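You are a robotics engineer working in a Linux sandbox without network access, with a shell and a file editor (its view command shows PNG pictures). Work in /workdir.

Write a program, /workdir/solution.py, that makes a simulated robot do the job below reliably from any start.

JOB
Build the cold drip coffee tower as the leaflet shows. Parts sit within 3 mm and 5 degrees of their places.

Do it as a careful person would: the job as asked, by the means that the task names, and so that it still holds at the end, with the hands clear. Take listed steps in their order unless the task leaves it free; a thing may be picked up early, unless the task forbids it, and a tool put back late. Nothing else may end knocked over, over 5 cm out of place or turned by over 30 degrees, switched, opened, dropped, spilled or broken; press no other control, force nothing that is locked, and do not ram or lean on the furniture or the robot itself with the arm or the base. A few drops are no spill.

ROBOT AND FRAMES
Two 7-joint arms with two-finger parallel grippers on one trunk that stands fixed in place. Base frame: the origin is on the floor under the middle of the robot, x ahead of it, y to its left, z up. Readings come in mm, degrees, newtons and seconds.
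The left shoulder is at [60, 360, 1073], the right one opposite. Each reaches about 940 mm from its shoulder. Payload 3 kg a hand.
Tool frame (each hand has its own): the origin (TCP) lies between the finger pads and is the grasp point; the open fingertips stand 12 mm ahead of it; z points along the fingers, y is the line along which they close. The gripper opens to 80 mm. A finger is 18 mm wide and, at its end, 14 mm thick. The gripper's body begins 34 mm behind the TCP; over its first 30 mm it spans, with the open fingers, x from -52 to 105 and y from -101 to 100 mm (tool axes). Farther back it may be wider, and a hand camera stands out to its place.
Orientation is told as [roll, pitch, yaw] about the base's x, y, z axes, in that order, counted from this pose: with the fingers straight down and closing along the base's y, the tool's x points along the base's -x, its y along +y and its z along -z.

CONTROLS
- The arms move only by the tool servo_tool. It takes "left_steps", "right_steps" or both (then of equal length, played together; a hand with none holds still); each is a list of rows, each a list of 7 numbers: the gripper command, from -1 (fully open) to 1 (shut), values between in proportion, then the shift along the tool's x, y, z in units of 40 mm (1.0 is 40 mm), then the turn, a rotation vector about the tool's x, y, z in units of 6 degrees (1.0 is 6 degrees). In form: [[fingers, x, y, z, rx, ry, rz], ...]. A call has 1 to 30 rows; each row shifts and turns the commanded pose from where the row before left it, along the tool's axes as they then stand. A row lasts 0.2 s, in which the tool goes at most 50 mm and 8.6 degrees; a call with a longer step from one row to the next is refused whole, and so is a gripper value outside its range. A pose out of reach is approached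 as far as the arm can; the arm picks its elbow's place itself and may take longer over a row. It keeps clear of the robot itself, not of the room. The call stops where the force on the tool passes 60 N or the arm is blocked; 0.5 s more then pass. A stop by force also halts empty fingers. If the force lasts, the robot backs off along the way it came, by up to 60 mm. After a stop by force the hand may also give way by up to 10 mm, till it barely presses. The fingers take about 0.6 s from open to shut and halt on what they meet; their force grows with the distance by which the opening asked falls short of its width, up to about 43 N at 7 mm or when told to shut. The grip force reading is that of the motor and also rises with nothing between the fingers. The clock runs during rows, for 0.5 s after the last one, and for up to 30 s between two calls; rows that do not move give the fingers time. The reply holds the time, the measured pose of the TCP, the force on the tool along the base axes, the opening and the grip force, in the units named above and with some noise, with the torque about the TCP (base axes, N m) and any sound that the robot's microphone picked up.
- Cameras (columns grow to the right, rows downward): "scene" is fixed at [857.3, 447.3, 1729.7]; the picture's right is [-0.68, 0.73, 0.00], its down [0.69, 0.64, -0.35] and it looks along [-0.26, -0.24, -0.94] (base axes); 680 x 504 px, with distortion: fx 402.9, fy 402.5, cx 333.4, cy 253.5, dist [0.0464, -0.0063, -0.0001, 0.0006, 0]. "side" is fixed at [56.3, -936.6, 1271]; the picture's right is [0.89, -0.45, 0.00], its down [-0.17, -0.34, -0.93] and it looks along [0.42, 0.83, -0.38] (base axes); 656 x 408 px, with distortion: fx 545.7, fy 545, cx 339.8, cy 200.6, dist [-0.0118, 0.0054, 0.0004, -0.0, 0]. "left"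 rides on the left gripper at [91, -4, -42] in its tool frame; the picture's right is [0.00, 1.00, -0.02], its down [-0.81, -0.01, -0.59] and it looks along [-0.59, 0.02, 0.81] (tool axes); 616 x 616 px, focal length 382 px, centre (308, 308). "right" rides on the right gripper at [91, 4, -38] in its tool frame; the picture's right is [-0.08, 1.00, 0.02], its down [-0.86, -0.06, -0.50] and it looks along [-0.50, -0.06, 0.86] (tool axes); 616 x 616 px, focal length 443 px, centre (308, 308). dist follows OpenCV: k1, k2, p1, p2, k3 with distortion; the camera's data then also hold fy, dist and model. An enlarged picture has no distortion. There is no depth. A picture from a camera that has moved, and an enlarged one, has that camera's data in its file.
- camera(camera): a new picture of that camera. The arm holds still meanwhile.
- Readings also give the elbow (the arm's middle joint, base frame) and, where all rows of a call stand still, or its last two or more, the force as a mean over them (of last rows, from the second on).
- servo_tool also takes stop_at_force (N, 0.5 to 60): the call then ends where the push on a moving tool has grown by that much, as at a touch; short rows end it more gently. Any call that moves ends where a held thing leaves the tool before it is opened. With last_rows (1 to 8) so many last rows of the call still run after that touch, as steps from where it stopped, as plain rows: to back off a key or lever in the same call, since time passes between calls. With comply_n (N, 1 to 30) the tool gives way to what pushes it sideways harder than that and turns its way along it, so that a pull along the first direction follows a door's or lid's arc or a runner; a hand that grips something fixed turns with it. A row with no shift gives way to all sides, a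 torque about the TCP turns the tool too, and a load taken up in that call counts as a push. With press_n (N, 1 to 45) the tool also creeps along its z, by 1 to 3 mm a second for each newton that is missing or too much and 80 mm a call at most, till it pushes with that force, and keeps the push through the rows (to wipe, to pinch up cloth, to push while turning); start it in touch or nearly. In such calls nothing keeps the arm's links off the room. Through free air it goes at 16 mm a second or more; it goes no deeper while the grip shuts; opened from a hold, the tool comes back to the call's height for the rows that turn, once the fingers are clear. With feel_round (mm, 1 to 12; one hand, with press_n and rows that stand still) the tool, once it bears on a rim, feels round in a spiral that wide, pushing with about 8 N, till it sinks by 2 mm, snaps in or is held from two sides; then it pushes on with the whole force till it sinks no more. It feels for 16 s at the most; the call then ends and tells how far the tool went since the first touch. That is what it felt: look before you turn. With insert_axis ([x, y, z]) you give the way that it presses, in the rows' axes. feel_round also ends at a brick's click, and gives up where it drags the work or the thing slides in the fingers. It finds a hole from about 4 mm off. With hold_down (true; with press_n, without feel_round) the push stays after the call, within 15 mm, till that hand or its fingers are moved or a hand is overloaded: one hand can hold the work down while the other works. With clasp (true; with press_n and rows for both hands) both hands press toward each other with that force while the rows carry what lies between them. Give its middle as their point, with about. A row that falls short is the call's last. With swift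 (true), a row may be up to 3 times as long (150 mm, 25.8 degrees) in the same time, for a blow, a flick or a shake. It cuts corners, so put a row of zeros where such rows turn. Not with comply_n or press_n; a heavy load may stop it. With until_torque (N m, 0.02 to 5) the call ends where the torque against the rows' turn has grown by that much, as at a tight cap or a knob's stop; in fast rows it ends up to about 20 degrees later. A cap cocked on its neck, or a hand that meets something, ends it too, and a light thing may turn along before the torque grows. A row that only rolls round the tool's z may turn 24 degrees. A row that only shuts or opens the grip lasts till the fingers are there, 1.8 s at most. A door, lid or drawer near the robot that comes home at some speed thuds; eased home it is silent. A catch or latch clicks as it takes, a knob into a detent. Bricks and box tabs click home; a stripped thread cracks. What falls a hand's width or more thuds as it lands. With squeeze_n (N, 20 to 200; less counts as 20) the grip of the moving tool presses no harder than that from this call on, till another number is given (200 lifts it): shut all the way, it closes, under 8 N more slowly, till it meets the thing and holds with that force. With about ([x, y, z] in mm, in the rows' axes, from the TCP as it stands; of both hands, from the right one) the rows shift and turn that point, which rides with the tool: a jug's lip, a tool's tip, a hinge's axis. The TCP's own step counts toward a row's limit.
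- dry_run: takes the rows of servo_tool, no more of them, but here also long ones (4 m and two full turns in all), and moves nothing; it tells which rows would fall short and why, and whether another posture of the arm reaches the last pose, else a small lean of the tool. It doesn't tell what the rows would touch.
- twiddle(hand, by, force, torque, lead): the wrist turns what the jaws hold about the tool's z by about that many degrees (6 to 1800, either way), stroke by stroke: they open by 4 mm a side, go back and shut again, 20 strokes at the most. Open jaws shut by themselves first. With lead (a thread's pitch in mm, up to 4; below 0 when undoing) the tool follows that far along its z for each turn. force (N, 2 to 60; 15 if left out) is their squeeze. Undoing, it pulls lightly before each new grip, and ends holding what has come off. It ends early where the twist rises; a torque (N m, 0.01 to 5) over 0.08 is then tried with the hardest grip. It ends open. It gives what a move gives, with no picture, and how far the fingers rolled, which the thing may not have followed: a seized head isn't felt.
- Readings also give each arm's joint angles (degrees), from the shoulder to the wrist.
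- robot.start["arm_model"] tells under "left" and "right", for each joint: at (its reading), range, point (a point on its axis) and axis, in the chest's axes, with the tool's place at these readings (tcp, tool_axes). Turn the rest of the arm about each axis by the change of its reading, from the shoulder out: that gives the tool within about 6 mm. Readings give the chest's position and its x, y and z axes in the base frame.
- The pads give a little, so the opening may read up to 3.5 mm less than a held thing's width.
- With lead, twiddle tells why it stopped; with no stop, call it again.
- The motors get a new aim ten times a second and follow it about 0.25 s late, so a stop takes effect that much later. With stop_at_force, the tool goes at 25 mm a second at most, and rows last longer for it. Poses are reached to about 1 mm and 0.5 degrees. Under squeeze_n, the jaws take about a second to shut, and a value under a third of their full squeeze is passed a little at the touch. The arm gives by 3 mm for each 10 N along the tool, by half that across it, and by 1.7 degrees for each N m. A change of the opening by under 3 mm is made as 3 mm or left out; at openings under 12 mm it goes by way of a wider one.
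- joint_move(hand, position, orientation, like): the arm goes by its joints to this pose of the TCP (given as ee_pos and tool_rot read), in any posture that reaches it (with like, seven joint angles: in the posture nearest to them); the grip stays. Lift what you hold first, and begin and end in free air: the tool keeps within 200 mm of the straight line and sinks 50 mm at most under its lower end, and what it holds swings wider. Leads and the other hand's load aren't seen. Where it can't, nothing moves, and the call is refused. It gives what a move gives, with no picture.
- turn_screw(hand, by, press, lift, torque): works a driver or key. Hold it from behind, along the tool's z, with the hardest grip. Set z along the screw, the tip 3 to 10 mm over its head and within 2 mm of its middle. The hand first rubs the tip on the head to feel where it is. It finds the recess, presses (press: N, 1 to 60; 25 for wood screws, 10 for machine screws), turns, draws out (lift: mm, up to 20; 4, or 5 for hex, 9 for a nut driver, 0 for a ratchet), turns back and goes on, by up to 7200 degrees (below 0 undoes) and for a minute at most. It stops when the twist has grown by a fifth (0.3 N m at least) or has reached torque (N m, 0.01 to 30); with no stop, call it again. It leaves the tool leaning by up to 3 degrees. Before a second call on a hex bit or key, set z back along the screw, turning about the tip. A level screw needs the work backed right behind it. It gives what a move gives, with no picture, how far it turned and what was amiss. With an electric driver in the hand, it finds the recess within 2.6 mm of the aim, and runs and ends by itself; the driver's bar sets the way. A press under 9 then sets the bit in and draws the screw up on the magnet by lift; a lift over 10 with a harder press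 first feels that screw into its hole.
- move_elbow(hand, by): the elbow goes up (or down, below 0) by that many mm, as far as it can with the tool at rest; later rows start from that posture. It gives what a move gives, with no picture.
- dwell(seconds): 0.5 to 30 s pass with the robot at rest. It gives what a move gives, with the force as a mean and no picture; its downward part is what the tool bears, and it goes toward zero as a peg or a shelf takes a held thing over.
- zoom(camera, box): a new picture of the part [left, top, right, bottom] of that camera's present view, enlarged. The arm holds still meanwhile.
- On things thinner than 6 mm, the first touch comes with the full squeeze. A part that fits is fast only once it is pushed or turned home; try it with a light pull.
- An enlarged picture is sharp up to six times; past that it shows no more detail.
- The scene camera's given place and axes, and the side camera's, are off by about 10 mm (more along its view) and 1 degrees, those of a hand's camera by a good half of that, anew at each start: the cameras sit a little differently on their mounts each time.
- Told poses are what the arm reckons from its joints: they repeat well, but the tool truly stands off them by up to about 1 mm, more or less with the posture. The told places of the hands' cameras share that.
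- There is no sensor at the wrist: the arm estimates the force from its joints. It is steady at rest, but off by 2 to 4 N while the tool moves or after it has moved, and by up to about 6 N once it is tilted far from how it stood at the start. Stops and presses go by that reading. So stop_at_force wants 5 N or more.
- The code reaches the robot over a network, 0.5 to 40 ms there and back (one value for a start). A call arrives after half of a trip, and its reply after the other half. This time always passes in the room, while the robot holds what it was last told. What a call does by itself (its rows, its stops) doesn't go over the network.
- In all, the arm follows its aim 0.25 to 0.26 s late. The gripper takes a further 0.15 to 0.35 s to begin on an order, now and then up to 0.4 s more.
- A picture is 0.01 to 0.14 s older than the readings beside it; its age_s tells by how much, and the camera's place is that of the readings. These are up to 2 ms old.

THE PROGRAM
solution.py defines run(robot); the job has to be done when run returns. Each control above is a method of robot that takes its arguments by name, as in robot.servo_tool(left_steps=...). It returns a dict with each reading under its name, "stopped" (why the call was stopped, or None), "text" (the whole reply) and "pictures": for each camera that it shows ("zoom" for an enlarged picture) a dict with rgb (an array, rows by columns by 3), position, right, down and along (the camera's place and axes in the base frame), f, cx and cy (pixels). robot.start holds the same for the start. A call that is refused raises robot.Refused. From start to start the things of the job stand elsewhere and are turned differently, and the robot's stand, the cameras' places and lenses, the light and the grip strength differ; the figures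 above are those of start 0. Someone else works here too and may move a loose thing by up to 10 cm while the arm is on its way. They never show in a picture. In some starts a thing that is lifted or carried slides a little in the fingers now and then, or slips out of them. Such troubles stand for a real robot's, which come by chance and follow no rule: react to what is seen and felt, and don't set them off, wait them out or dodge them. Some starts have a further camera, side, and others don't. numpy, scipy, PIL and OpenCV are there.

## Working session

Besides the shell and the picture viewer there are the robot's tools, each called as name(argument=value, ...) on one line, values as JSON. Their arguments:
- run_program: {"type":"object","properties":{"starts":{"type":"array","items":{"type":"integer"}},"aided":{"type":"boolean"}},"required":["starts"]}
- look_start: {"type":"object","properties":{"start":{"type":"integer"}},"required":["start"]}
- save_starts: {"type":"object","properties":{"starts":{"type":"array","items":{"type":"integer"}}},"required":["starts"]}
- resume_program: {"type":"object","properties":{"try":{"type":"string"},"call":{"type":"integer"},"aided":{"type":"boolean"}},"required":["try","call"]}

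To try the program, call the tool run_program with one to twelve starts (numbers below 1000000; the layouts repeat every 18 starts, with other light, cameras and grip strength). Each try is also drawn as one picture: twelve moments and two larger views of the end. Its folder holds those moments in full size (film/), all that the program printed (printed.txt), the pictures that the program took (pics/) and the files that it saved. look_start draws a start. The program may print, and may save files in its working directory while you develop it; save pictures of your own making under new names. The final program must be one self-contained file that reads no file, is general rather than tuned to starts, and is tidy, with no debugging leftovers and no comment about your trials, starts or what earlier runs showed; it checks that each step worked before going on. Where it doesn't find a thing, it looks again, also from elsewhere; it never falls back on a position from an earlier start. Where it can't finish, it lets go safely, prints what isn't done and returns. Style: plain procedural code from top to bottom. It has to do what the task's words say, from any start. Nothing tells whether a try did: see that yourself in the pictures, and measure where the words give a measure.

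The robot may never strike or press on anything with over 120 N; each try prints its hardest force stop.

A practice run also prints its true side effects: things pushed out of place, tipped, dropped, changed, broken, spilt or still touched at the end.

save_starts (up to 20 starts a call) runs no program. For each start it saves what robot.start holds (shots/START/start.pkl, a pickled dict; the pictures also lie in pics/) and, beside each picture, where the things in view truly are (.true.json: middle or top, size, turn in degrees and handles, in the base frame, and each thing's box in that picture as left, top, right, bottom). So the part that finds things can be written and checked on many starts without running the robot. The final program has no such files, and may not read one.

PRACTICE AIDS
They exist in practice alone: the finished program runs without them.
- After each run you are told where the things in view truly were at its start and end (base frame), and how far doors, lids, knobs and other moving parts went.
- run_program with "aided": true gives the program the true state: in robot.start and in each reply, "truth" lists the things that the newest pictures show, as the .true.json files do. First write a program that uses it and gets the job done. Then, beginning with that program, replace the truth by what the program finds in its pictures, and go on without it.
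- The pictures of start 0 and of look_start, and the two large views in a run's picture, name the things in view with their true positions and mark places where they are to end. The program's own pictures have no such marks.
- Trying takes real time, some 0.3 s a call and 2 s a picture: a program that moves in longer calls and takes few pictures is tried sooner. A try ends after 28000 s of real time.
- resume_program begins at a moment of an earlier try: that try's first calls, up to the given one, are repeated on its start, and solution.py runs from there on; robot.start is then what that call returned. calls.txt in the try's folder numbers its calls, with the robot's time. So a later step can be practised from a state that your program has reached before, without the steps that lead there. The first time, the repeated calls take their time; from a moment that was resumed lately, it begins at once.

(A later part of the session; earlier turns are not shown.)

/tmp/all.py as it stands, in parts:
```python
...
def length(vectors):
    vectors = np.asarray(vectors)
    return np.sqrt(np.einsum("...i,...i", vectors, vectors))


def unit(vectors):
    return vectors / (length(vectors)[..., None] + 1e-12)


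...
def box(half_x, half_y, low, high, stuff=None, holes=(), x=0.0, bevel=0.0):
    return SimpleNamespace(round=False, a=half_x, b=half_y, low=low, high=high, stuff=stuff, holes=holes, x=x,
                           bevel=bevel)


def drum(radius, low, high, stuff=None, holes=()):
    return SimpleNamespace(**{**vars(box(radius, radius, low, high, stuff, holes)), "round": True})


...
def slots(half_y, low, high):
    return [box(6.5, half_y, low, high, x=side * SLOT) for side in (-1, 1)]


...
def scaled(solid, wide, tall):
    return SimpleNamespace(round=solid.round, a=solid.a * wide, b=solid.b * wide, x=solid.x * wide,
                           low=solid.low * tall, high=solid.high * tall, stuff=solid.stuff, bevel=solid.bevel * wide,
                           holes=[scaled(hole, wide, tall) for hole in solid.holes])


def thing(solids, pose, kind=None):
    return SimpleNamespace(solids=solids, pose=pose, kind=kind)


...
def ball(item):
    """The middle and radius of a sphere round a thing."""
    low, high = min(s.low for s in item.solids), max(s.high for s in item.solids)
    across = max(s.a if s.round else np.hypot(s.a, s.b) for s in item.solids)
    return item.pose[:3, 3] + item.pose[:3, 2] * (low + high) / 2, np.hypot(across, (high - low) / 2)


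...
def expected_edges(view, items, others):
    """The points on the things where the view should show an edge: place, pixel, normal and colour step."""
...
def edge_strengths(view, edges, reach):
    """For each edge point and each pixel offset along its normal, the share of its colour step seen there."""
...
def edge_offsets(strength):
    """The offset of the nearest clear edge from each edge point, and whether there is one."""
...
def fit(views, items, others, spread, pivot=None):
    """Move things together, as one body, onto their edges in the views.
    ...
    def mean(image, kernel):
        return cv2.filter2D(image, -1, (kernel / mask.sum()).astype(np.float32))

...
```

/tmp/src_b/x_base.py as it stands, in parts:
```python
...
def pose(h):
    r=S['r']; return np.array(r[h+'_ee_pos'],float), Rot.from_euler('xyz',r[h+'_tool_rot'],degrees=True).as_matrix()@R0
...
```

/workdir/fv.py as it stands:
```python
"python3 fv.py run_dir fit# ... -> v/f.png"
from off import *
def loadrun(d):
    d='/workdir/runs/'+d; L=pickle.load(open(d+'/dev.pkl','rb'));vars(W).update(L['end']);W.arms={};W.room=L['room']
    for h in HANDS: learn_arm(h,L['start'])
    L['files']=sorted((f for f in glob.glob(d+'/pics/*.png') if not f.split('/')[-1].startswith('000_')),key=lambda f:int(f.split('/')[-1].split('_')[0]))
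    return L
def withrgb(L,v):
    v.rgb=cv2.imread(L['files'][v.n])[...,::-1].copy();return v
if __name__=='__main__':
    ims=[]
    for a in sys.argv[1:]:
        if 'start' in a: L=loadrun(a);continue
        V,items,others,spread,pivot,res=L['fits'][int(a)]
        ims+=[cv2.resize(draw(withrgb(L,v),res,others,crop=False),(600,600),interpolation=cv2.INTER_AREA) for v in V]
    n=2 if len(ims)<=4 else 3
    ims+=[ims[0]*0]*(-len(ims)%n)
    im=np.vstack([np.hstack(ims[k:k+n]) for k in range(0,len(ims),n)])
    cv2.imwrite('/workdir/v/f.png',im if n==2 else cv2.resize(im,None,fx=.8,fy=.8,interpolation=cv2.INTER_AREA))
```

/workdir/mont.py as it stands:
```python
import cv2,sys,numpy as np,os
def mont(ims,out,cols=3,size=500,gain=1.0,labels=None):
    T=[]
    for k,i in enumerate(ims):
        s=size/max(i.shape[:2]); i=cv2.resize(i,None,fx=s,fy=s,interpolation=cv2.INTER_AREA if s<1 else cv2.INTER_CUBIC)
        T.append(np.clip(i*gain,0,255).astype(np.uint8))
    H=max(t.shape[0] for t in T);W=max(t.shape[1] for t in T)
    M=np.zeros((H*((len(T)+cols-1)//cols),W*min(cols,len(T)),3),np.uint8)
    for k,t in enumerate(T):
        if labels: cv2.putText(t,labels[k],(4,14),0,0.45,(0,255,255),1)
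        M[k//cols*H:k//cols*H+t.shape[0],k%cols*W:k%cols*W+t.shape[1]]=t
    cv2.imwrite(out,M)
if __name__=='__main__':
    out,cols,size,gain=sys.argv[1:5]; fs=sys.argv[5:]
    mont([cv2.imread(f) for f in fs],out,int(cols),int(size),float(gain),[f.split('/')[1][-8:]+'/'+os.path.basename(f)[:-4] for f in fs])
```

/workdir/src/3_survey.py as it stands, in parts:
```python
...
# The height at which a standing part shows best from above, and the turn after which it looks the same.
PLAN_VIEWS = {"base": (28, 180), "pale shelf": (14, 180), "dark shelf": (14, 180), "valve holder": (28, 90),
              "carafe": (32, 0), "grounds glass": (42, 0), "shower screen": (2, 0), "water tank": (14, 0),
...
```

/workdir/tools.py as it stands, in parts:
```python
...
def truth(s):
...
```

View /workdir/v/f.png

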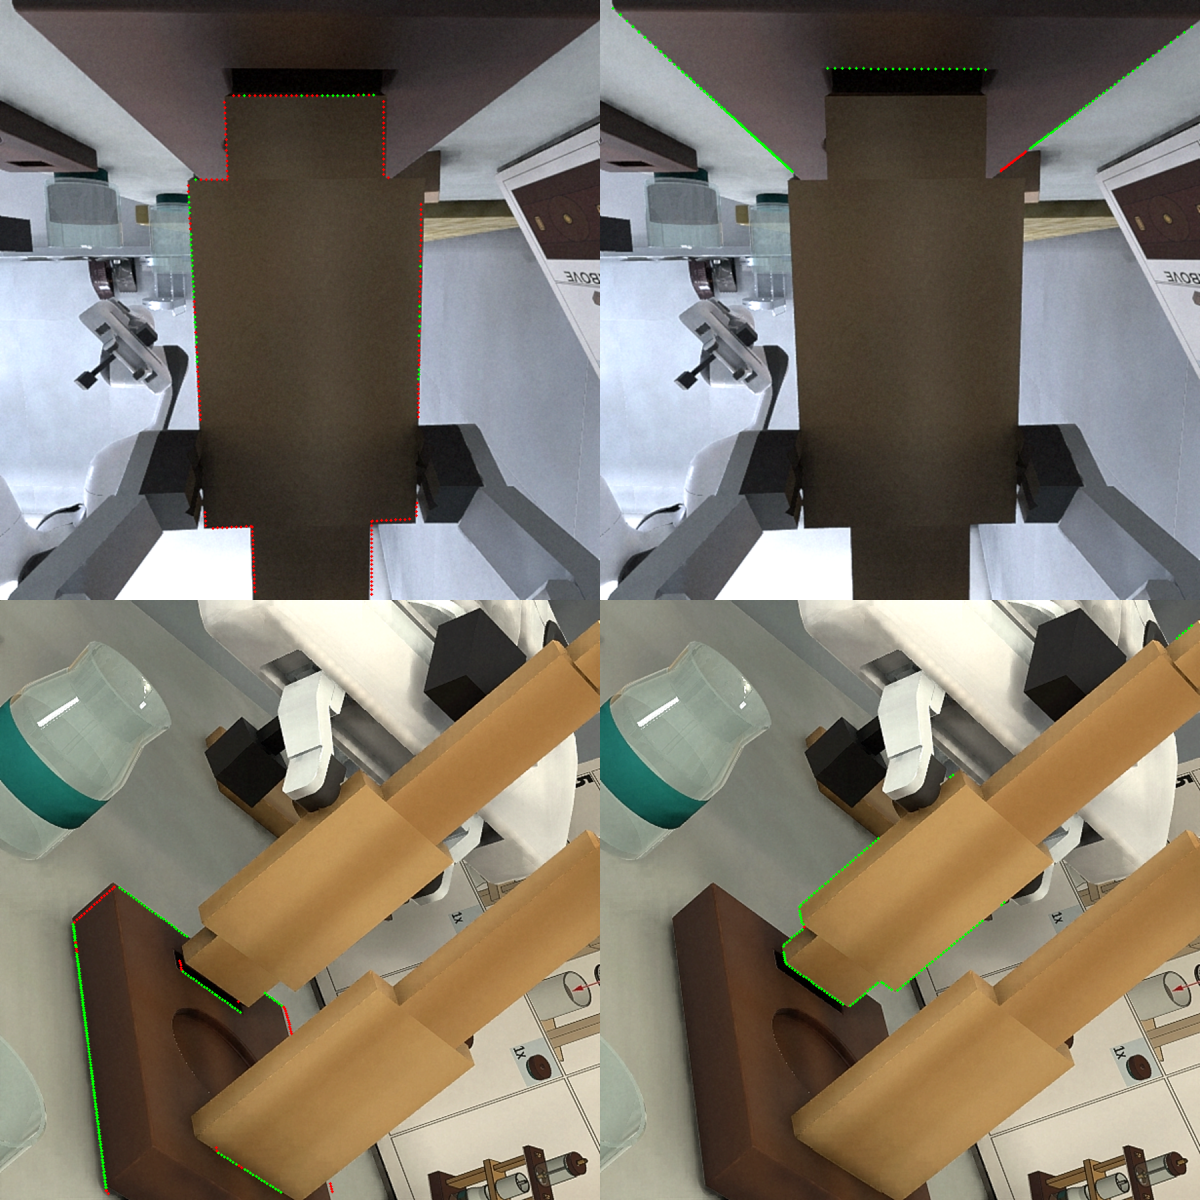

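```bash
cd /workdir && awk '/^PLACE first/{n++} n==1' runs/015_start4/dev.txt | grep -v swing | cut -c1-130 | head -62; echo; awk '/^PLACE second/{n++} n==1' runs/015_start9/dev.txt | grep -v swing | cut -c1-130 | sed -n 9,52p
```

```text
PLACE first upright l[9,0,106 t60 v w66]1.1 t 108.7 state 1 call 54
   fit#6 upright ['l15'] sh 0.45 n 176 [-1.   0.5  0.9 -0.2 -0.  -0.3]
   fit#7 upright ['l15'] sh 0.48 n 175 [-1.1  0.5  0.9 -0.2  0.2 -0.3]
   fit#8 upright ['l15'] sh 0.46 n 175 [ 0.   0.1  0.   0.1 -0.  -0. ]
   fit#9 upright ['l15'] sh 0.49 n 175 [-1.2  0.5  1.  -0.2  0.2 -0.3]
   fit#10 upright ['l15'] sh 0.46 n 175 [ 0.1  0.1 -0.   0.1 -0.1 -0.1]
   fit#11 base ['l15'] sh 0.00 n 0 [0. 0. 0. 0. 0. 0.]
   fit#12 base ['r16'] sh 0.94 n 500 [ 5.2 -4.  -3.6  0.  -0.   0. ]
   fit#13 base ['s17'] sh 1.00 n 129 [-0.3  0.3  0.3  0.  -0.   0. ]
   fit#14 upright ['l15'] sh 0.47 n 176 [-1.   0.7  0.8  0.3  0.  -0.1]
   fit#15 upright ['r16'] sh 1.00 n 112 [-0.4  0.1  0.4  0.4  0.2  0.5]
   fit#16 upright ['s17'] sh 0.75 n 153 [-0.8  0.2  0.8 -0.2 -0.1 -0.6]
   joint [69.9  0.2 92.8] -> [68.7  0.6 93.7] lean 0.3
   glide l 119.5 line_up [  3.8 -68.7 -68.2] left [-0.3  0.9  0. ] 0.3 dF [-0.2 -0.8  0.3] w 66.0 
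   fit#17 upright ['l18'] sh 0.11 n 177 [-0.3  0.2  0.5 -0.1 -0.1 -0.1]
   fit#18 upright ['l18'] sh 0.07 n 175 [-0.7  0.   1.1 -0.   0.4 -0. ]
   fit#19 upright ['l18'] sh 0.07 n 177 [-0.1  0.   0.   0.   0.1 -0. ]
   fit#20 upright ['l18'] sh 0.07 n 178 [-1.2  0.   1.5 -0.   1.1  0. ]
   fit#21 upright ['l18'] sh 0.08 n 177 [-0.  -0.  -0.1  0.   0.   0. ]
   fit#22 base ['l18'] sh 1.00 n 25 [-0.3  0.   0.6 -0.   0.  -0. ]
   fit#23 base ['r19'] sh 0.89 n 506 [ 4.7 -3.8 -2.7  0.  -0.  -0.1]
   fit#24 base ['s20'] sh 1.00 n 51 [-0.7  0.1  0.2  0.  -0.  -0.1]
   fit#25 upright ['l18'] sh 0.05 n 177 [-0.2  0.3  0.1  0.1 -0.  -0.1]
   fit#26 upright ['r19'] sh 0.99 n 196 [-1.2 -1.1  0.2  0.1 -0.2 -0.1]
   fit#27 upright ['s20'] sh 0.81 n 140 [-0.7  0.4  0.4 -0.2 -0.1 -0. ]
   joint [-1.   0.2 25.4] -> [-2.   0.8 24.9] lean 0.6
   glide l 128.5 enter [  0.   0. -12.] left [ 0.  -0.8 -8.3] 0.1 dF [-0.3 -0.2  1.3] w 66.0 HIT
   glide l 129.4 enter [ 0.  -0.8  3.7] left [ 0.1 -0.6 -0.3] 0.4 dF [-0.4  1.  -1.9] w 66.0 
   fit#28 upright ['l21'] sh 0.19 n 176 [-0.   0.2  0.6 -0.1 -0.   0. ]
   fit#29 upright ['l21'] sh 0.19 n 175 [-0.8  0.1  0.7 -0.2  1.1  0.2]
   fit#30 upright ['l21'] sh 0.18 n 175 [-0.  0.  0. -0.  0. -0.]
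   fit#31 upright ['l21'] sh 0.19 n 176 [-0.9  0.1  0.9 -0.2  1.2  0.2]
   fit#32 upright ['l21'] sh 0.18 n 176 [ 0.  0. -0. -0.  0. -0.]
   fit#33 base ['l21'] sh 0.96 n 27 [ 0.2  0.  -0.3  0.  -0.   0. ]
   fit#34 base ['r22'] sh 0.93 n 525 [ 4.5 -4.1 -3.7  0.  -0.   0.1]
   fit#35 base ['s23'] sh 1.00 n 52 [-1.1  0.2  0.2  0.  -0.  -0. ]
   fit#36 upright ['l21'] sh 0.19 n 175 [ 0.1  0.4  0.2 -0.1 -0.  -0. ]
   fit#37 upright ['r22'] sh 0.99 n 196 [-1.2 -0.9  0.1 -0.5  0.1 -0.2]
   fit#38 upright ['s23'] sh 0.81 n 139 [-0.9  0.3  0.5 -0.7  0.3 -0.1]
   joint [-0.3 -0.2 26.1] -> [-0.5  0.1 26.8] lean 0.4
   glide l 138.2 enter [  0.   0. -12.] left [-0.3 -0.9 -8.6] 0.0 dF [-0.5 -0.5  0.5] w 66.0 HIT
   glide l 139.2 enter [-0.3 -0.9  3.4] left [-0.2  0.5 -0.1] 0.1 dF [ 0.   0.3 -1. ] w 66.0 
   fit#39 upright ['l24'] sh 0.10 n 177 [ 0.   0.2  0.6 -0.2 -0.1  0.1]
   fit#40 upright ['l24'] sh 0.06 n 177 [-0.1  0.1  1.3 -0.1  0.1  0.1]
   fit#41 upright ['l24'] sh 0.07 n 176 [-0.   0.   0.  -0.   0.1  0. ]
   fit#42 upright ['l24'] sh 0.06 n 176 [-0.2  0.   1.5 -0.1  0.2  0.1]
   fit#43 upright ['l24'] sh 0.07 n 176 [-0.   0.  -0.  -0.   0.1  0. ]
   fit#44 base ['l24'] sh 0.96 n 27 [-0.2  0.   0.4 -0.   0.  -0. ]
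   fit#45 base ['r25'] sh 0.90 n 538 [ 4.3 -3.9 -3.5  0.  -0.  -0.1]
   fit#46 base ['s26'] sh 0.98 n 52 [-1.5  0.4  0.3  0.  -0.  -0.1]
   fit#47 upright ['l24'] sh 0.07 n 173 [ 0.1  0.5  0.2 -0.   0.1 -0. ]
   fit#48 upright ['r25'] sh 0.99 n 197 [-1.  -1.1  0.5 -0.6  0.  -0.2]
   fit#49 upright ['s26'] sh 0.81 n 140 [-0.9  0.2  0.7 -0.8  0.2 -0. ]
   joint [-0.9  1.  26.3] -> [-1.   0.9 26.2] lean 0.1
   glide l 145.4 enter [  0.   0. -12.] left [ 0.1 -0.1 -9.6] 0.1 dF [ 0.1 -0.6  1.9] w 66.0 HIT
   glide l 146.1 enter [ 0.1 -0.1  2.4] left [ 0.  -0.2  0.9] 0.0 dF [-0.1  0.2 -1.8] w 66.0 
   fit#50 upright ['l27'] sh 0.16 n 176 [ 0.   0.1  0.4 -0.1  0.1  0. ]
   fit#51 upright ['l27'] sh 0.20 n 180 [-0.1  0.   0.9 -0.   0.1  0.1]
   fit#52 upright ['l27'] sh 0.19 n 180 [-0.   0.   0.   0.   0.1 -0. ]
   fit#53 upright ['l27'] sh 0.17 n 178 [-0.1  0.   1.1 -0.   0.2 -0. ]
   fit#54 upright ['l27'] sh 0.20 n 180 [-0.   0.  -0.1 -0.   0.   0.1]
   fit#55 base ['l27'] sh 0.99 n 76 [-0.1  0.1  0.3  0.   0.   0. ]

   fit#193 base ['s72'] sh 0.81 n 180 [-1.2 -0.6 -1.7 -0.   0.   0. ]
   fit#194 upright ['l70'] sh 0.42 n 224 [ 0.  -0.2  2.5 -0.   0.5 -0.2]
   fit#195 upright ['r71'] sh 0.99 n 107 [0.  1.3 2.3 0.1 0.1 0.2]
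   fit#196 upright ['s72'] sh 1.00 n 370 [-1.1  0.   0.9 -0.5 -0.3 -0.5]
   joint [70.   0.9 89.8] -> [69.2  1.2 88.6] lean 0.3
   glide l 290.1 line_up [  7.4 -68.9 -66.2] left [ 0.6  1.2 -0.6] 0.4 dF [ 0.  -0.8  0.8] w 50.6 
   fit#197 upright ['l73'] sh 0.33 n 223 [-1.  -0.2  0.3  0.1  0.3  0.1]
   fit#198 upright ['l73'] sh 0.35 n 220 [-1.5 -0.2  0.5  0.1  0.8  0. ]
   fit#199 upright ['l73'] sh 0.34 n 221 [-0. -0.  0. -0.  0.  0.]
   fit#200 upright ['l73'] sh 0.35 n 221 [-1.6 -0.2  0.5  0.1  0.9  0. ]
   fit#201 upright ['l73'] sh 0.35 n 221 [ 0. -0. -0. -0.  0.  0.]
   fit#202 base ['l73'] sh 1.00 n 272 [ 0.5  0.7  0.8  0.  -0.   0. ]
   fit#203 base ['r74'] sh 0.95 n 354 [ 5.8 -6.6 -3.6  0.  -0.  -0. ]
   fit#204 base ['s75'] sh 0.71 n 199 [-0.5 -0.6 -1.8  0.   0.   0.1]
   fit#205 upright ['l73'] sh 0.33 n 223 [-0.4 -0.3  0.7 -0.   0.4  0. ]
   fit#206 upright ['r74'] sh 0.99 n 171 [-1.9  0.4  0.7  0.2 -0.3 -0.1]
   fit#207 upright ['s75'] sh 0.70 n 173 [-0.2  0.3  0.1 -0.1  0.  -0.3]
   joint [-1.8  0.8 23.1] -> [-2.8  1.8 23.1] lean 0.9
   glide l 298.3 enter [  0.   0. -12.] left [-0.4 -0.2 -8.6] 0.3 dF [-0.6 -0.6  1.5] w 50.6 HIT
   glide l 299.2 enter [-0.4 -0.2  3.4] left [ 0.  -0.1  0.4] 0.4 dF [-1.1  0.  -3.8] w 50.6 
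   fit#208 upright ['l76'] sh 0.26 n 220 [-0.4  0.2  0.8 -0.3  0.3  0.2]
   fit#209 upright ['l76'] sh 0.27 n 221 [-0.6  0.2  1.2 -0.3  1.   0.2]
   fit#210 upright ['l76'] sh 0.25 n 224 [-0.   0.   0.1 -0.   0.1 -0. ]
   fit#211 upright ['l76'] sh 0.26 n 222 [-0.2  0.2  1.6 -0.3  1.1  0.2]
   fit#212 upright ['l76'] sh 0.25 n 225 [-0.  0.  0. -0. -0.  0.]
   fit#213 base ['l76'] sh 1.00 n 260 [-0.2 -0.2  0.8 -0.  -0.  -0.2]
   fit#214 base ['r77'] sh 0.94 n 354 [ 5.2 -7.4 -3.9  0.  -0.  -0.3]
   fit#215 base ['s78'] sh 0.72 n 169 [-1.1 -1.2 -2.2 -0.  -0.  -0.1]
   fit#216 upright ['l76'] sh 0.24 n 221 [-0.4  0.3  0.8 -0.2  0.3  0.1]
   fit#217 upright ['r77'] sh 0.99 n 171 [-1.6  0.7  1.  -0.6  0.  -0.2]
   fit#218 upright ['s78'] sh 0.63 n 170 [-0.6  0.8  0.6 -0.5  0.3  0.1]
   joint [ 0.1  0.3 21.8] -> [-0.4  1.2 21.8] lean 0.1
   glide l 307.5 enter [  0.   0. -12.] left [-0.1 -0.2 -9.1] 0.4 dF [ 0.  -0.2  1.3] w 50.6 HIT
   glide l 308.3 enter [-0.1 -0.2  2.9] left [-0.  -0.1  0.6] 0.3 dF [-0.1  0.2 -1.3] w 50.6 
   fit#219 upright ['l79'] sh 0.31 n 220 [-0.5 -0.   0.8 -0.1  0.2  0.3]
   fit#220 upright ['l79'] sh 0.30 n 220 [-0.7 -0.1  1.2 -0.2  0.9  0.4]
   fit#221 upright ['l79'] sh 0.31 n 224 [-0.1 -0.   0.1 -0.   0.2  0.1]
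   fit#222 upright ['l79'] sh 0.29 n 222 [-0.9 -0.1  1.2 -0.2  1.   0.4]
   fit#223 upright ['l79'] sh 0.30 n 223 [-0.  -0.1  0.1 -0.   0.1  0.1]
   fit#224 base ['l79'] sh 1.00 n 263 [-0.3  1.3 -0.1  0.  -0.   0.1]
   fit#225 base ['r80'] sh 0.95 n 347 [ 5.1 -6.6 -4.2  0.  -0.  -0.1]
   fit#226 base ['s81'] sh 0.68 n 171 [-1.3 -0.6 -2.7 -0.   0.   0.1]
   fit#227 upright ['l79'] sh 0.31 n 221 [-0.5 -0.1  0.8 -0.3  0.3  0.2]
   fit#228 upright ['r80'] sh 1.00 n 172 [-1.3  0.5  1.1 -0.9  0.1 -0.2]
```

```bash
cd /workdir && export OMP_NUM_THREADS=1 && python3 - <<'E'
from tools import truth
import re,glob
for s in range(18):
    T=truth(s); 
    T=T if isinstance(T,list) else list(T.values())
    d={t['name']:t for t in T}
    f=glob.glob(f'runs/01[45]_start{s}/dev.txt')
    print(s,[ (k[6:9],d[k]['size']) for k in ('tower base','tower upright','pale shelf') if k in d], 'wide %.3f tall %.3f'%(max(d['tower base']['size'])/170,max(d['tower upright']['size'])/231) if 'tower base' in d and 'tower upright' in d else '', open(f[0]).readline()[7:42] if f else '', d.get('tower base',{}).get('foot_top_z'))
E
python3 fv.py 015_start4 34 36 015_start9 214 216
```

```text
0 [('bas', [157.0, 101.0, 26.0]), ('upr', [11.0, 55.0, 216.0]), ('hel', [147.0, 55.0, 13.0])] wide 0.924 tall 0.935 g l 81.0 [ 392.  361. 1163.] [ -5.  [691.0, 717.0]
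1 [('bas', [153.0, 99.0, 25.0]), ('upr', [11.0, 54.0, 210.0]), ('hel', [144.0, 54.0, 13.0])] wide 0.900 tall 0.909 g l 83.4 [ 500.  364. 1061.] [ -5.  [639.0, 665.0]
2 [('bas', [190.0, 123.0, 28.0]), ('upr', [13.0, 67.0, 227.0]), ('hel', [179.0, 67.0, 14.0])] wide 1.118 tall 0.983 g l 81.3 [ 405.  337. 1242.] [  0.  [763.0, 791.0]
3 [('bas', [181.0, 117.0, 31.0]), ('upr', [13.0, 64.0, 258.0]), ('hel', [170.0, 64.0, 16.0])] wide 1.065 tall 1.117 g l 83.2 [ 491.  315. 1092.] [ -3.  [753.0, 784.0]
4 [('bas', [188.0, 122.0, 31.0]), ('upr', [13.0, 67.0, 255.0]), ('hel', [177.0, 67.0, 15.0])] wide 1.106 tall 1.104 g l 86.5 [ 379.  338. 1316.] [  5.  [849.0, 880.0]
5 [('bas', [188.0, 121.0, 32.0]), ('upr', [13.0, 66.0, 267.0]), ('hel', [177.0, 66.0, 16.0])] wide 1.106 tall 1.156 g l 81.8 [ 463.  329. 1151.] [ -3.  [754.0, 786.0]
6 [('bas', [172.0, 112.0, 29.0]), ('upr', [12.0, 61.0, 240.0]), ('hel', [162.0, 61.0, 15.0])] wide 1.012 tall 1.039 g l 82.8 [ 379.  330. 1259.] [ 12.  [837.0, 866.0]
7 [('bas', [177.0, 114.0, 30.0]), ('upr', [12.0, 62.0, 248.0]), ('hel', [166.0, 62.0, 15.0])] wide 1.041 tall 1.074 g l 84.0 [ 395.  338. 1206.] [ -2.  [737.0, 767.0]
8 [('bas', [181.0, 117.0, 28.0]), ('upr', [13.0, 64.0, 232.0]), ('hel', [170.0, 64.0, 14.0])] wide 1.065 tall 1.004 g l 83.0 [ 376.  364. 1267.] [  4.  [804.0, 832.0]
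9 [('bas', [145.0, 94.0, 27.0]), ('upr', [10.0, 51.0, 221.0]), ('hel', [137.0, 51.0, 13.0])] wide 0.853 tall 0.957 g l 86.6 [ 444.  355. 1092.] [ -4.  [739.0, 766.0]
10 [('bas', [152.0, 99.0, 28.0]), ('upr', [11.0, 54.0, 228.0]), ('hel', [143.0, 54.0, 14.0])] wide 0.894 tall 0.987  [707.0, 735.0]
11 [('bas', [153.0, 99.0, 26.0]), ('upr', [11.0, 54.0, 211.0]), ('hel', [144.0, 54.0, 13.0])] wide 0.900 tall 0.913  [774.0, 800.0]
12 [('bas', [150.0, 97.0, 25.0]), ('upr', [11.0, 53.0, 202.0]), ('hel', [141.0, 53.0, 12.0])] wide 0.882 tall 0.874  [719.0, 744.0]
13 [('bas', [185.0, 120.0, 31.0]), ('upr', [13.0, 65.0, 252.0]), ('hel', [174.0, 65.0, 15.0])] wide 1.088 tall 1.091  [838.0, 869.0]
14 [('bas', [160.0, 104.0, 25.0]), ('upr', [11.0, 57.0, 205.0]), ('hel', [151.0, 57.0, 12.0])] wide 0.941 tall 0.887  [718.0, 743.0]
15 [('bas', [170.0, 110.0, 29.0]), ('upr', [12.0, 60.0, 240.0]), ('hel', [160.0, 60.0, 15.0])] wide 1.000 tall 1.039  [791.0, 820.0]
16 [('bas', [169.0, 109.0, 32.0]), ('upr', [12.0, 60.0, 262.0]), ('hel', [159.0, 60.0, 16.0])] wide 0.994 tall 1.134  [840.0, 872.0]
17 [('bas', [171.0, 111.0, 32.0]), ('upr', [12.0, 60.0, 267.0]), ('hel', [161.0, 60.0, 16.0])] wide 1.006 tall 1.156  [825.0, 857.0]
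```

View /workdir/v/f.png

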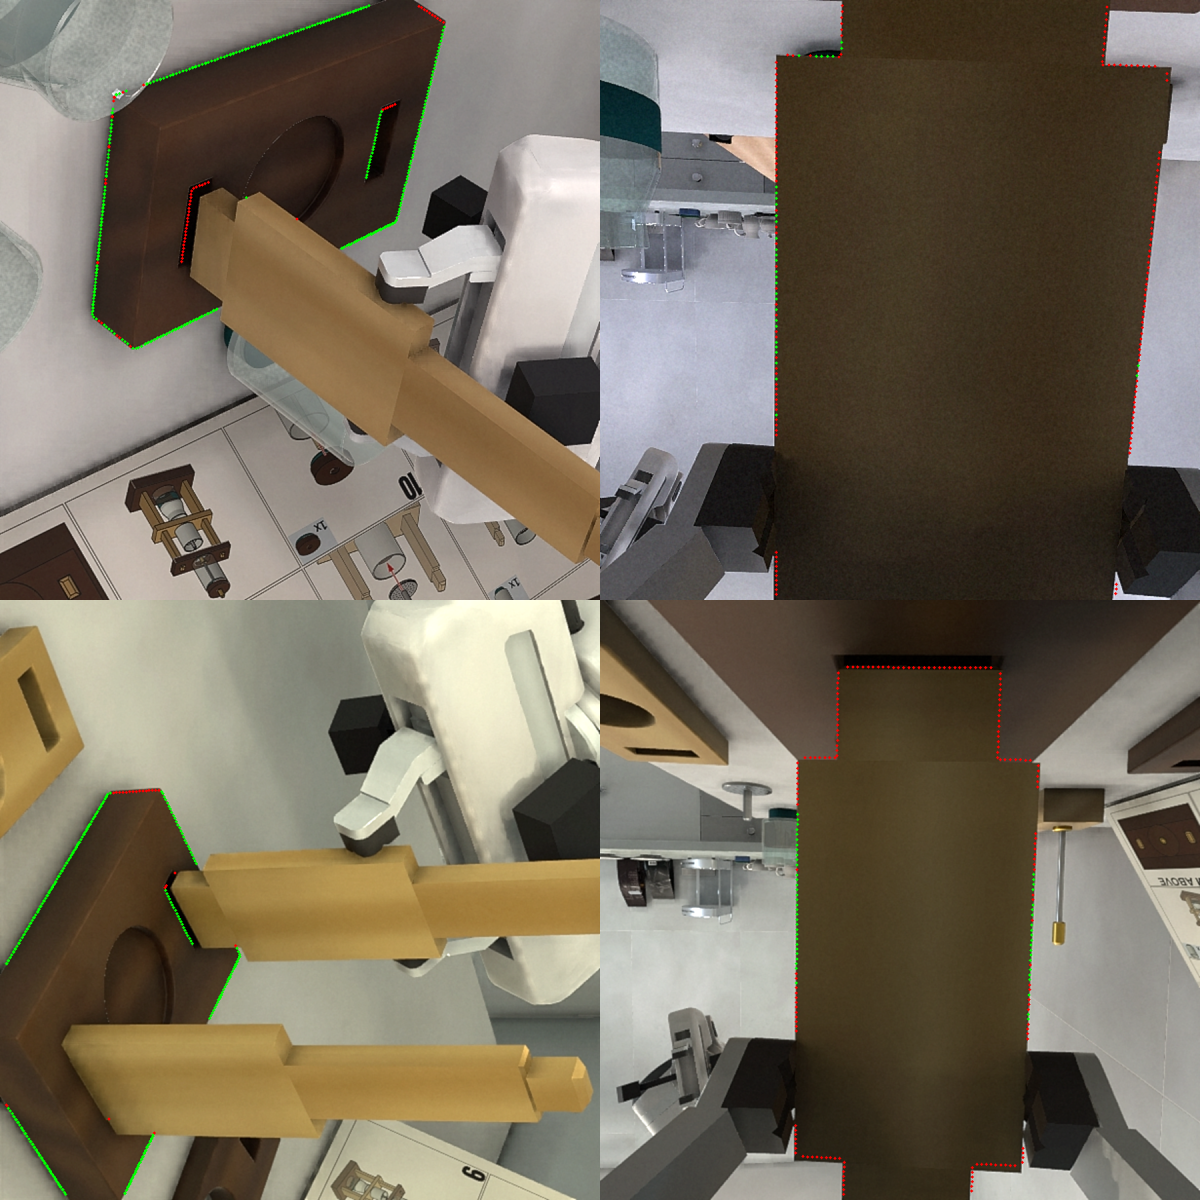

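```bash
cd /workdir && export OMP_NUM_THREADS=1 && cat m2.py | head -60; python3 - <<'E'
from fv import *
L=loadrun('015_start4')
v=withrgb(L,L['fits'][12][0][0]); print(v.rgb.shape,v.f)
im=(255*(v.rgb[...,::-1]/255.)**.5).astype(np.uint8)
cv2.imwrite('v/a.png',cv2.resize(im,(1200,1200),interpolation=cv2.INTER_CUBIC))
E
```

```text
from off import *
out,W.wide,W.tall,W.white=pickle.load(open('runs/013_start5/x.pkl','rb'))
T={t['name']:t for t in truth(5)};wide=T['tower base']['size'][0]/170;tall=T['tower upright']['size'][2]/231
def ort(v,it,z0,z1,half,res=8,axis=None):
    e=apply(inverse(it.pose),[v.pose[:3,3]])[0];u=unit(np.array([-e[1],e[0],0]))
    if not it.solids[0].round: u=np.round(u)
    a=np.arange(-half,half,1/res);b=np.arange(z1,z0,-1/res)
    P=a[None,:,None]*u*wide+b[:,None,None]*UP*tall
    im=sample(v.rgb,project(v,P@it.pose[:3,:3].T+it.pose[:3,3]))[...,::-1]
    im=np.clip(im*(150/np.median(im)),0,255).astype(np.uint8);ov=im.copy()
    for x in range(-half//5*5,half,5): cv2.line(ov,(int((x+half)*res),0),(int((x+half)*res),9999),(0,0,255) if x==0 else (255,0,0),1)
    for z in range(z0//5*5,z1,5): cv2.line(ov,(0,int((z1-z)*res)),(9999,int((z1-z)*res)),(255,0,0),1);cv2.putText(im,str(z),(0,int((z1-z)*res)),0,.4,(0,0,0),1)
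    return cv2.addWeighted(im,.75,ov,.25,0)
def rows(R):
    w=max(sum(i.shape[1] for i in r) for r in R)
    return np.vstack([np.pad(np.hstack(r),((0,4),(0,w-sum(i.shape[1] for i in r)),(0,0))) for r in R])
if __name__=='__main__':
    print(wide,tall,W.wide,W.tall,{k:len(v) for k,v in out.items()},{k:t.get('size') for k,t in T.items()})
    U=out['first upright'];V=out['drip valve']
    cv2.imwrite('v/f.png',rows([[ort(*U[0],-5,30,33,10),ort(*U[2],-5,30,15,10)],[ort(*U[4],200,235,33,10),ort(*U[6],200,235,15,10)],[ort(*V[1],-5,45,15,10),ort(*V[0],-5,45,15,10),ort(*V[3],85,135,15,10),ort(*V[2],85,135,15,10)]]))
(616, 616, 3) 1348.1
```

View /workdir/v/a.png

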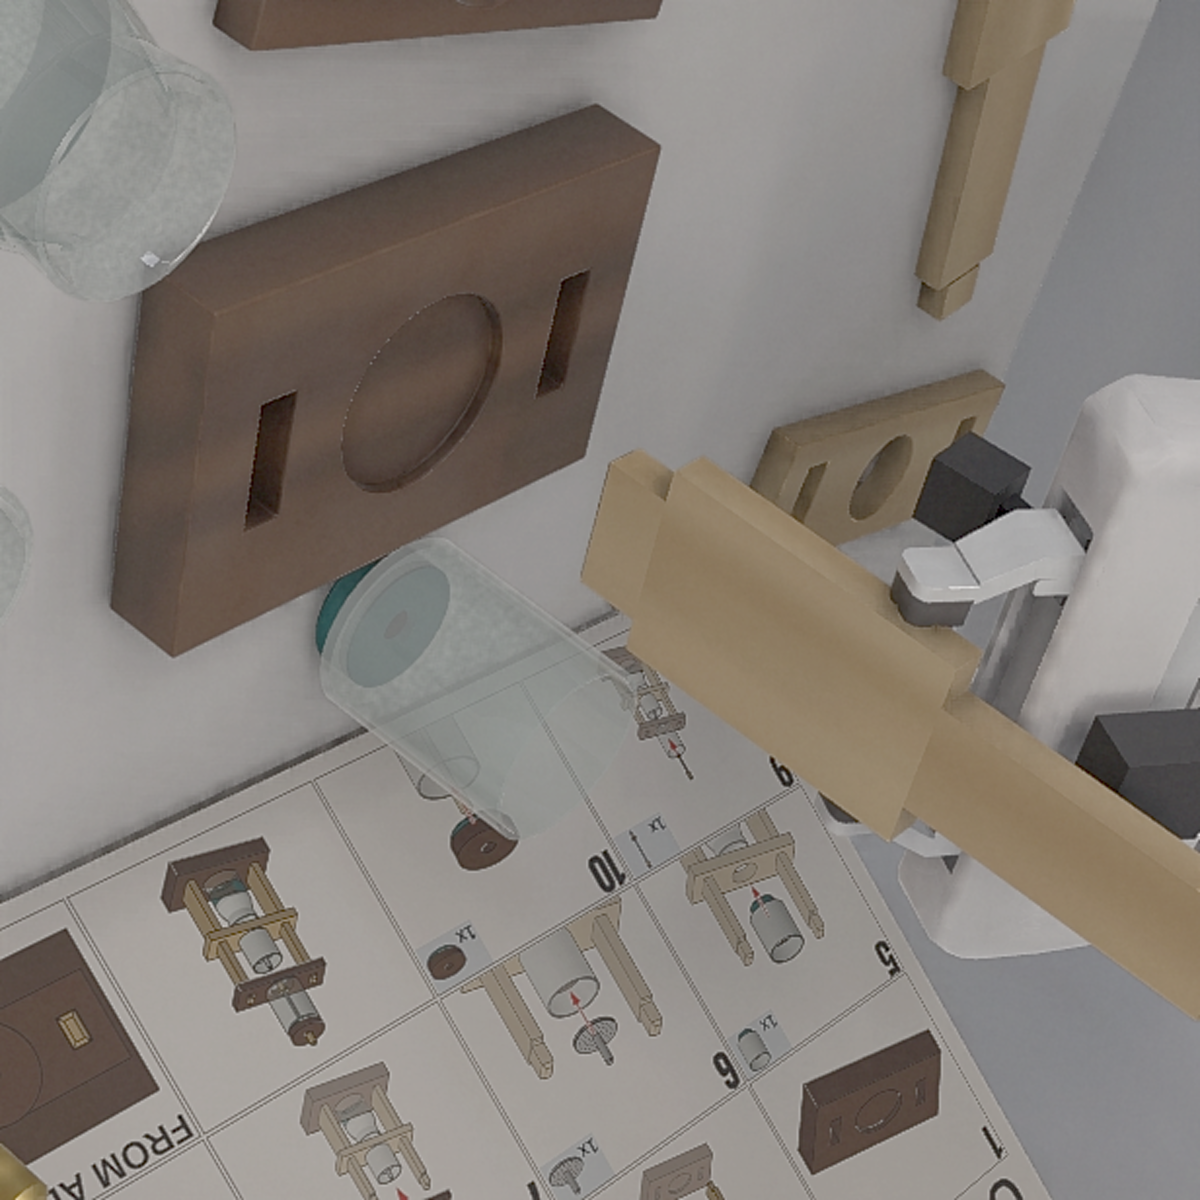

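```bash
cd /workdir && export OMP_NUM_THREADS=1 && cat > t2.py <<'E'
from fv import *
cases=[]
for d in ['015_start0','015_start1','014_start2','014_start3','015_start4','014_start5','015_start6','015_start7','015_start8','015_start9']:
    L=loadrun(d); s=int(d.split('start')[1]); T={t['name']:t for t in truth(s)}
    wide=(T['tower base']['size'][0]+T['tower base']['size'][1]+T['pale shelf']['size'][0]+T['pale shelf']['size'][1])/500;tall=T['tower upright']['size'][2]/231
    F=[f for f in L['fits'] if f[1][0].kind=='base' and len(f[1])==1 and len(f[0])==1 and f[0][0].camera!='scene' and f[0][0].f>900][:2]
    for V,items,others,spread,pivot,res in F:
        v=withrgb(L,V[0]); row=[]
        for low,high,bevel in ((0,28,.7),(1,28,.7),(2,28,.7),(3,28,.7),(0,28,1.5),(2,28,0),(3,28,0)):
            it=thing([scaled(box(85,55,low,high,'dark',slots(20.5,6,high)+[drum(30.5,23,high)],bevel=bevel),wide,tall)],items[0].pose,'base')
            r=fit([v],[it],others,[6,6,6,0,0,1],pivot); r=fit([v],r.items,others,[3,3,3,0,0,1],pivot)
            o,c=edge_offsets(edge_strengths(v,expected_edges(v,r.items,others),6))
            ray=unit(it.pose[:3,3]-v.pose[:3,3])
            row.append('%5.1f %.2f'%((r.items[0].pose-it.pose)[:3,3]@ray,np.sqrt(np.mean(np.minimum(o[c]**2,4)))))
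        print(s,v.camera[0],' | '.join(row))
E
python3 t2.py
```

```text
0 r  13.0 0.73 |   6.4 0.41 |   1.4 0.26 |  -5.0 0.53 |   5.6 0.55 |   5.8 0.36 |   1.4 0.35
0 r  14.9 0.83 |   8.3 0.67 |   3.3 0.32 |  -2.9 0.57 |   8.1 0.81 |   7.0 0.60 |   3.0 0.38
1 r   4.2 0.93 |   7.2 0.52 |   2.5 0.45 |  -4.2 0.70 |   7.1 0.72 |   6.1 0.55 |   1.3 0.59
1 r   3.0 0.77 |   8.9 0.86 |   3.7 0.57 |  -1.3 0.86 |  -1.5 0.76 |   7.1 0.57 |   3.9 0.70
2 r   6.1 0.93 |   4.6 0.56 |   1.7 0.33 |  -1.8 0.42 |   3.3 0.70 |   6.5 0.57 |   3.6 0.37
2 r   3.4 0.79 |   3.8 0.74 |   1.6 0.44 |  -1.7 0.55 |   5.5 0.78 |  10.4 0.85 |   3.4 0.54
3 l   8.2 1.05 |   7.2 0.80 |   2.5 0.78 |  -3.4 0.99 |   4.0 0.66 |   6.9 0.66 |   4.4 0.76
3 l   2.8 0.51 |  -3.4 0.80 |   4.4 0.25 |   4.5 0.55 |  -4.6 0.85 |   8.0 0.48 |   7.4 0.22
4 r  12.7 0.67 |   7.0 0.43 |   2.0 0.40 |  -3.7 0.56 |   4.8 0.56 |   7.9 0.45 |   4.2 0.43
4 r  12.9 0.88 |   6.9 0.65 |   1.8 0.56 |  -3.7 0.69 |   4.6 0.86 |   7.2 0.66 |   3.9 0.62
5 r  14.5 0.83 |   9.3 0.64 |   4.6 0.57 |  -0.5 0.69 |   7.5 0.71 |  10.3 0.61 |   6.4 0.55
5 r  19.4 0.85 |  12.7 0.65 |   5.9 0.50 |  -1.0 0.67 |   9.9 0.76 |  14.3 0.57 |   7.6 0.57
6 r   1.6 0.99 |  10.1 0.67 |   0.6 0.59 |  -5.5 0.65 |  10.0 0.81 |   8.3 0.61 |   1.0 0.60
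6 r  14.4 0.47 |   4.6 0.59 |  -5.2 0.66 | -14.6 0.75 |   4.4 0.69 |   3.7 0.60 |  -6.1 0.82
7 r   3.8 0.95 |   9.5 0.72 |   2.3 0.55 |  -4.9 0.87 |  10.2 0.90 |   8.3 0.67 |   1.4 0.66
7 r   2.2 0.72 |   9.9 0.67 |   2.8 0.51 |  -4.7 0.65 |   0.5 0.93 |   8.8 0.61 |   1.8 0.60
8 r  10.1 0.58 |   5.4 0.44 |   1.4 0.44 |  -2.1 0.67 |   3.6 0.63 |   7.0 0.50 |   4.3 0.61
8 r   8.6 0.85 |   3.9 0.69 |  -0.7 0.70 |  -4.9 0.85 |   2.8 0.87 |   5.0 0.72 |   2.3 0.79
9 r  11.3 0.55 |   6.1 0.28 |   1.6 0.19 |  -3.6 0.43 |   4.9 0.41 |   7.0 0.29 |   3.1 0.23
9 r   9.6 0.71 |   4.3 0.39 |  -0.1 0.21 |  -5.4 0.52 |   2.7 0.57 |   4.8 0.37 |   0.9 0.25
```

```bash
cd /workdir && export OMP_NUM_THREADS=1 && cat > t2.py <<'E'
from fv import *
import copy
def test(kind,variants,sel,nmax=2,spread=[6,6,6,1,1,1]):
    R=[]
    for d in ['015_start1','014_start2','014_start3','014_start5','015_start7','015_start8']:
        L=loadrun(d); s=int(d.split('start')[1]); T={t['name']:t for t in truth(s)}
        wide=(T['tower base']['size'][0]+T['tower base']['size'][1]+T['pale shelf']['size'][0]+T['pale shelf']['size'][1])/500;tall=T['tower upright']['size'][2]/231
        F={f[0][0].n:f for f in L['fits'] if f[1][0].kind==kind and len(f[1])==1 and len(f[0])==1 and f[0][0].camera!='scene' and sel(f)}
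        for V,items,others,sp,pivot,res in list(F.values())[:nmax]:
            v=withrgb(L,V[0]); row=[]
            for sh in variants:
                it=thing([scaled(x,wide,tall) for x in sh],res[0].pose,kind)
                r=fit([v],[it],others,spread); r=fit([v],r.items,others,np.array(spread)/2)
                o,c=edge_offsets(edge_strengths(v,expected_edges(v,r.items,others),6))
                ray=ball(it)[0]-v.pose[:3,3]
                row+=[100*(ball(r.items[0])[0]-ball(items[0])[0])@ray/(ray@ray),np.sqrt(np.mean(np.minimum(o[c]**2,4)))]
            print(s,v.camera[0],int(length(ray)),np.array(row)); R.append(row)
    print('MED',np.median(R,axis=0))
if __name__=='__main__':
    far=lambda f:length(ball(f[1][0])[0]-f[0][0].pose[:3,3])>300
    test('pale shelf',[[box(80, 30, 0, 14, "pale", slots(17.5, 0, 14) + [drum(19.5, 0, 14)], bevel=b)] for b in (.4,.7,1,1.4)],far)
    test('dark shelf',[[box(80, 30, 0, 14, "dark", slots(10.5, 0, 14) + [drum(22.5, 0, 14)], bevel=b)] for b in (.4,.7,1,1.4)],far)
E
python3 t2.py
```

```text
1 r 677 [0.82 0.31 0.81 0.3  0.8  0.29 0.8  0.28]
1 r 719 [0.51 0.31 0.41 0.25 0.31 0.25 0.11 0.32]
2 r 626 [ 0.89  0.42  0.6   0.36  0.33  0.37 -0.06  0.57]
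2 r 703 [0.77 0.61 0.59 0.53 0.42 0.49 0.24 0.59]
3 l 491 [-0.02  0.43 -0.02  0.44 -0.    0.28 -0.    0.18]
3 l 550 [0.   0.19 0.   0.05 0.   0.11 0.   0.17]
5 r 769 [0.34 0.31 0.31 0.27 0.33 0.26 0.29 0.27]
5 r 714 [0.65 0.49 0.51 0.45 0.38 0.43 0.18 0.43]
7 l 537 [-0.16  0.19 -0.29  0.15 -0.42  0.16 -0.54  0.18]
7 l 607 [-0.08  0.13 -0.2   0.14 -0.29  0.15 -0.42  0.18]
8 l 442 [1.44 0.56 1.21 0.57 1.03 0.51 0.74 0.5 ]
8 l 518 [2.52 0.75 2.22 0.71 1.88 0.68 1.42 0.67]
MED [0.58 0.36 0.46 0.33 0.33 0.29 0.14 0.3 ]
1 r 692 [0.93 0.3  0.91 0.3  0.87 0.3  0.84 0.29]
1 r 720 [0.71 0.64 0.62 0.63 0.5  0.59 0.35 0.63]
2 r 689 [0.89 0.55 0.83 0.53 0.75 0.55 0.54 0.57]
2 r 704 [ 0.8   0.7   0.63  0.64  0.53  0.57 -0.04  0.66]
3 r 608 [1.02 0.2  0.98 0.18 0.94 0.17 0.86 0.2 ]
3 r 646 [1.15 0.67 1.07 0.58 0.98 0.58 0.62 0.67]
5 r 683 [1.08 0.22 1.03 0.21 0.98 0.21 0.89 0.18]
5 r 719 [1.36 0.52 1.23 0.48 1.06 0.48 0.46 0.61]
7 r 619 [0.65 0.41 0.64 0.4  0.62 0.39 0.6  0.39]
7 r 609 [0.71 0.64 0.7  0.62 0.68 0.63 0.66 0.63]
8 r 757 [0.94 0.3  0.85 0.22 0.7  0.23 0.48 0.21]
8 r 762 [1.22 0.38 1.05 0.38 0.84 0.38 0.24 0.53]
MED [0.94 0.46 0.88 0.44 0.79 0.44 0.57 0.55]
```

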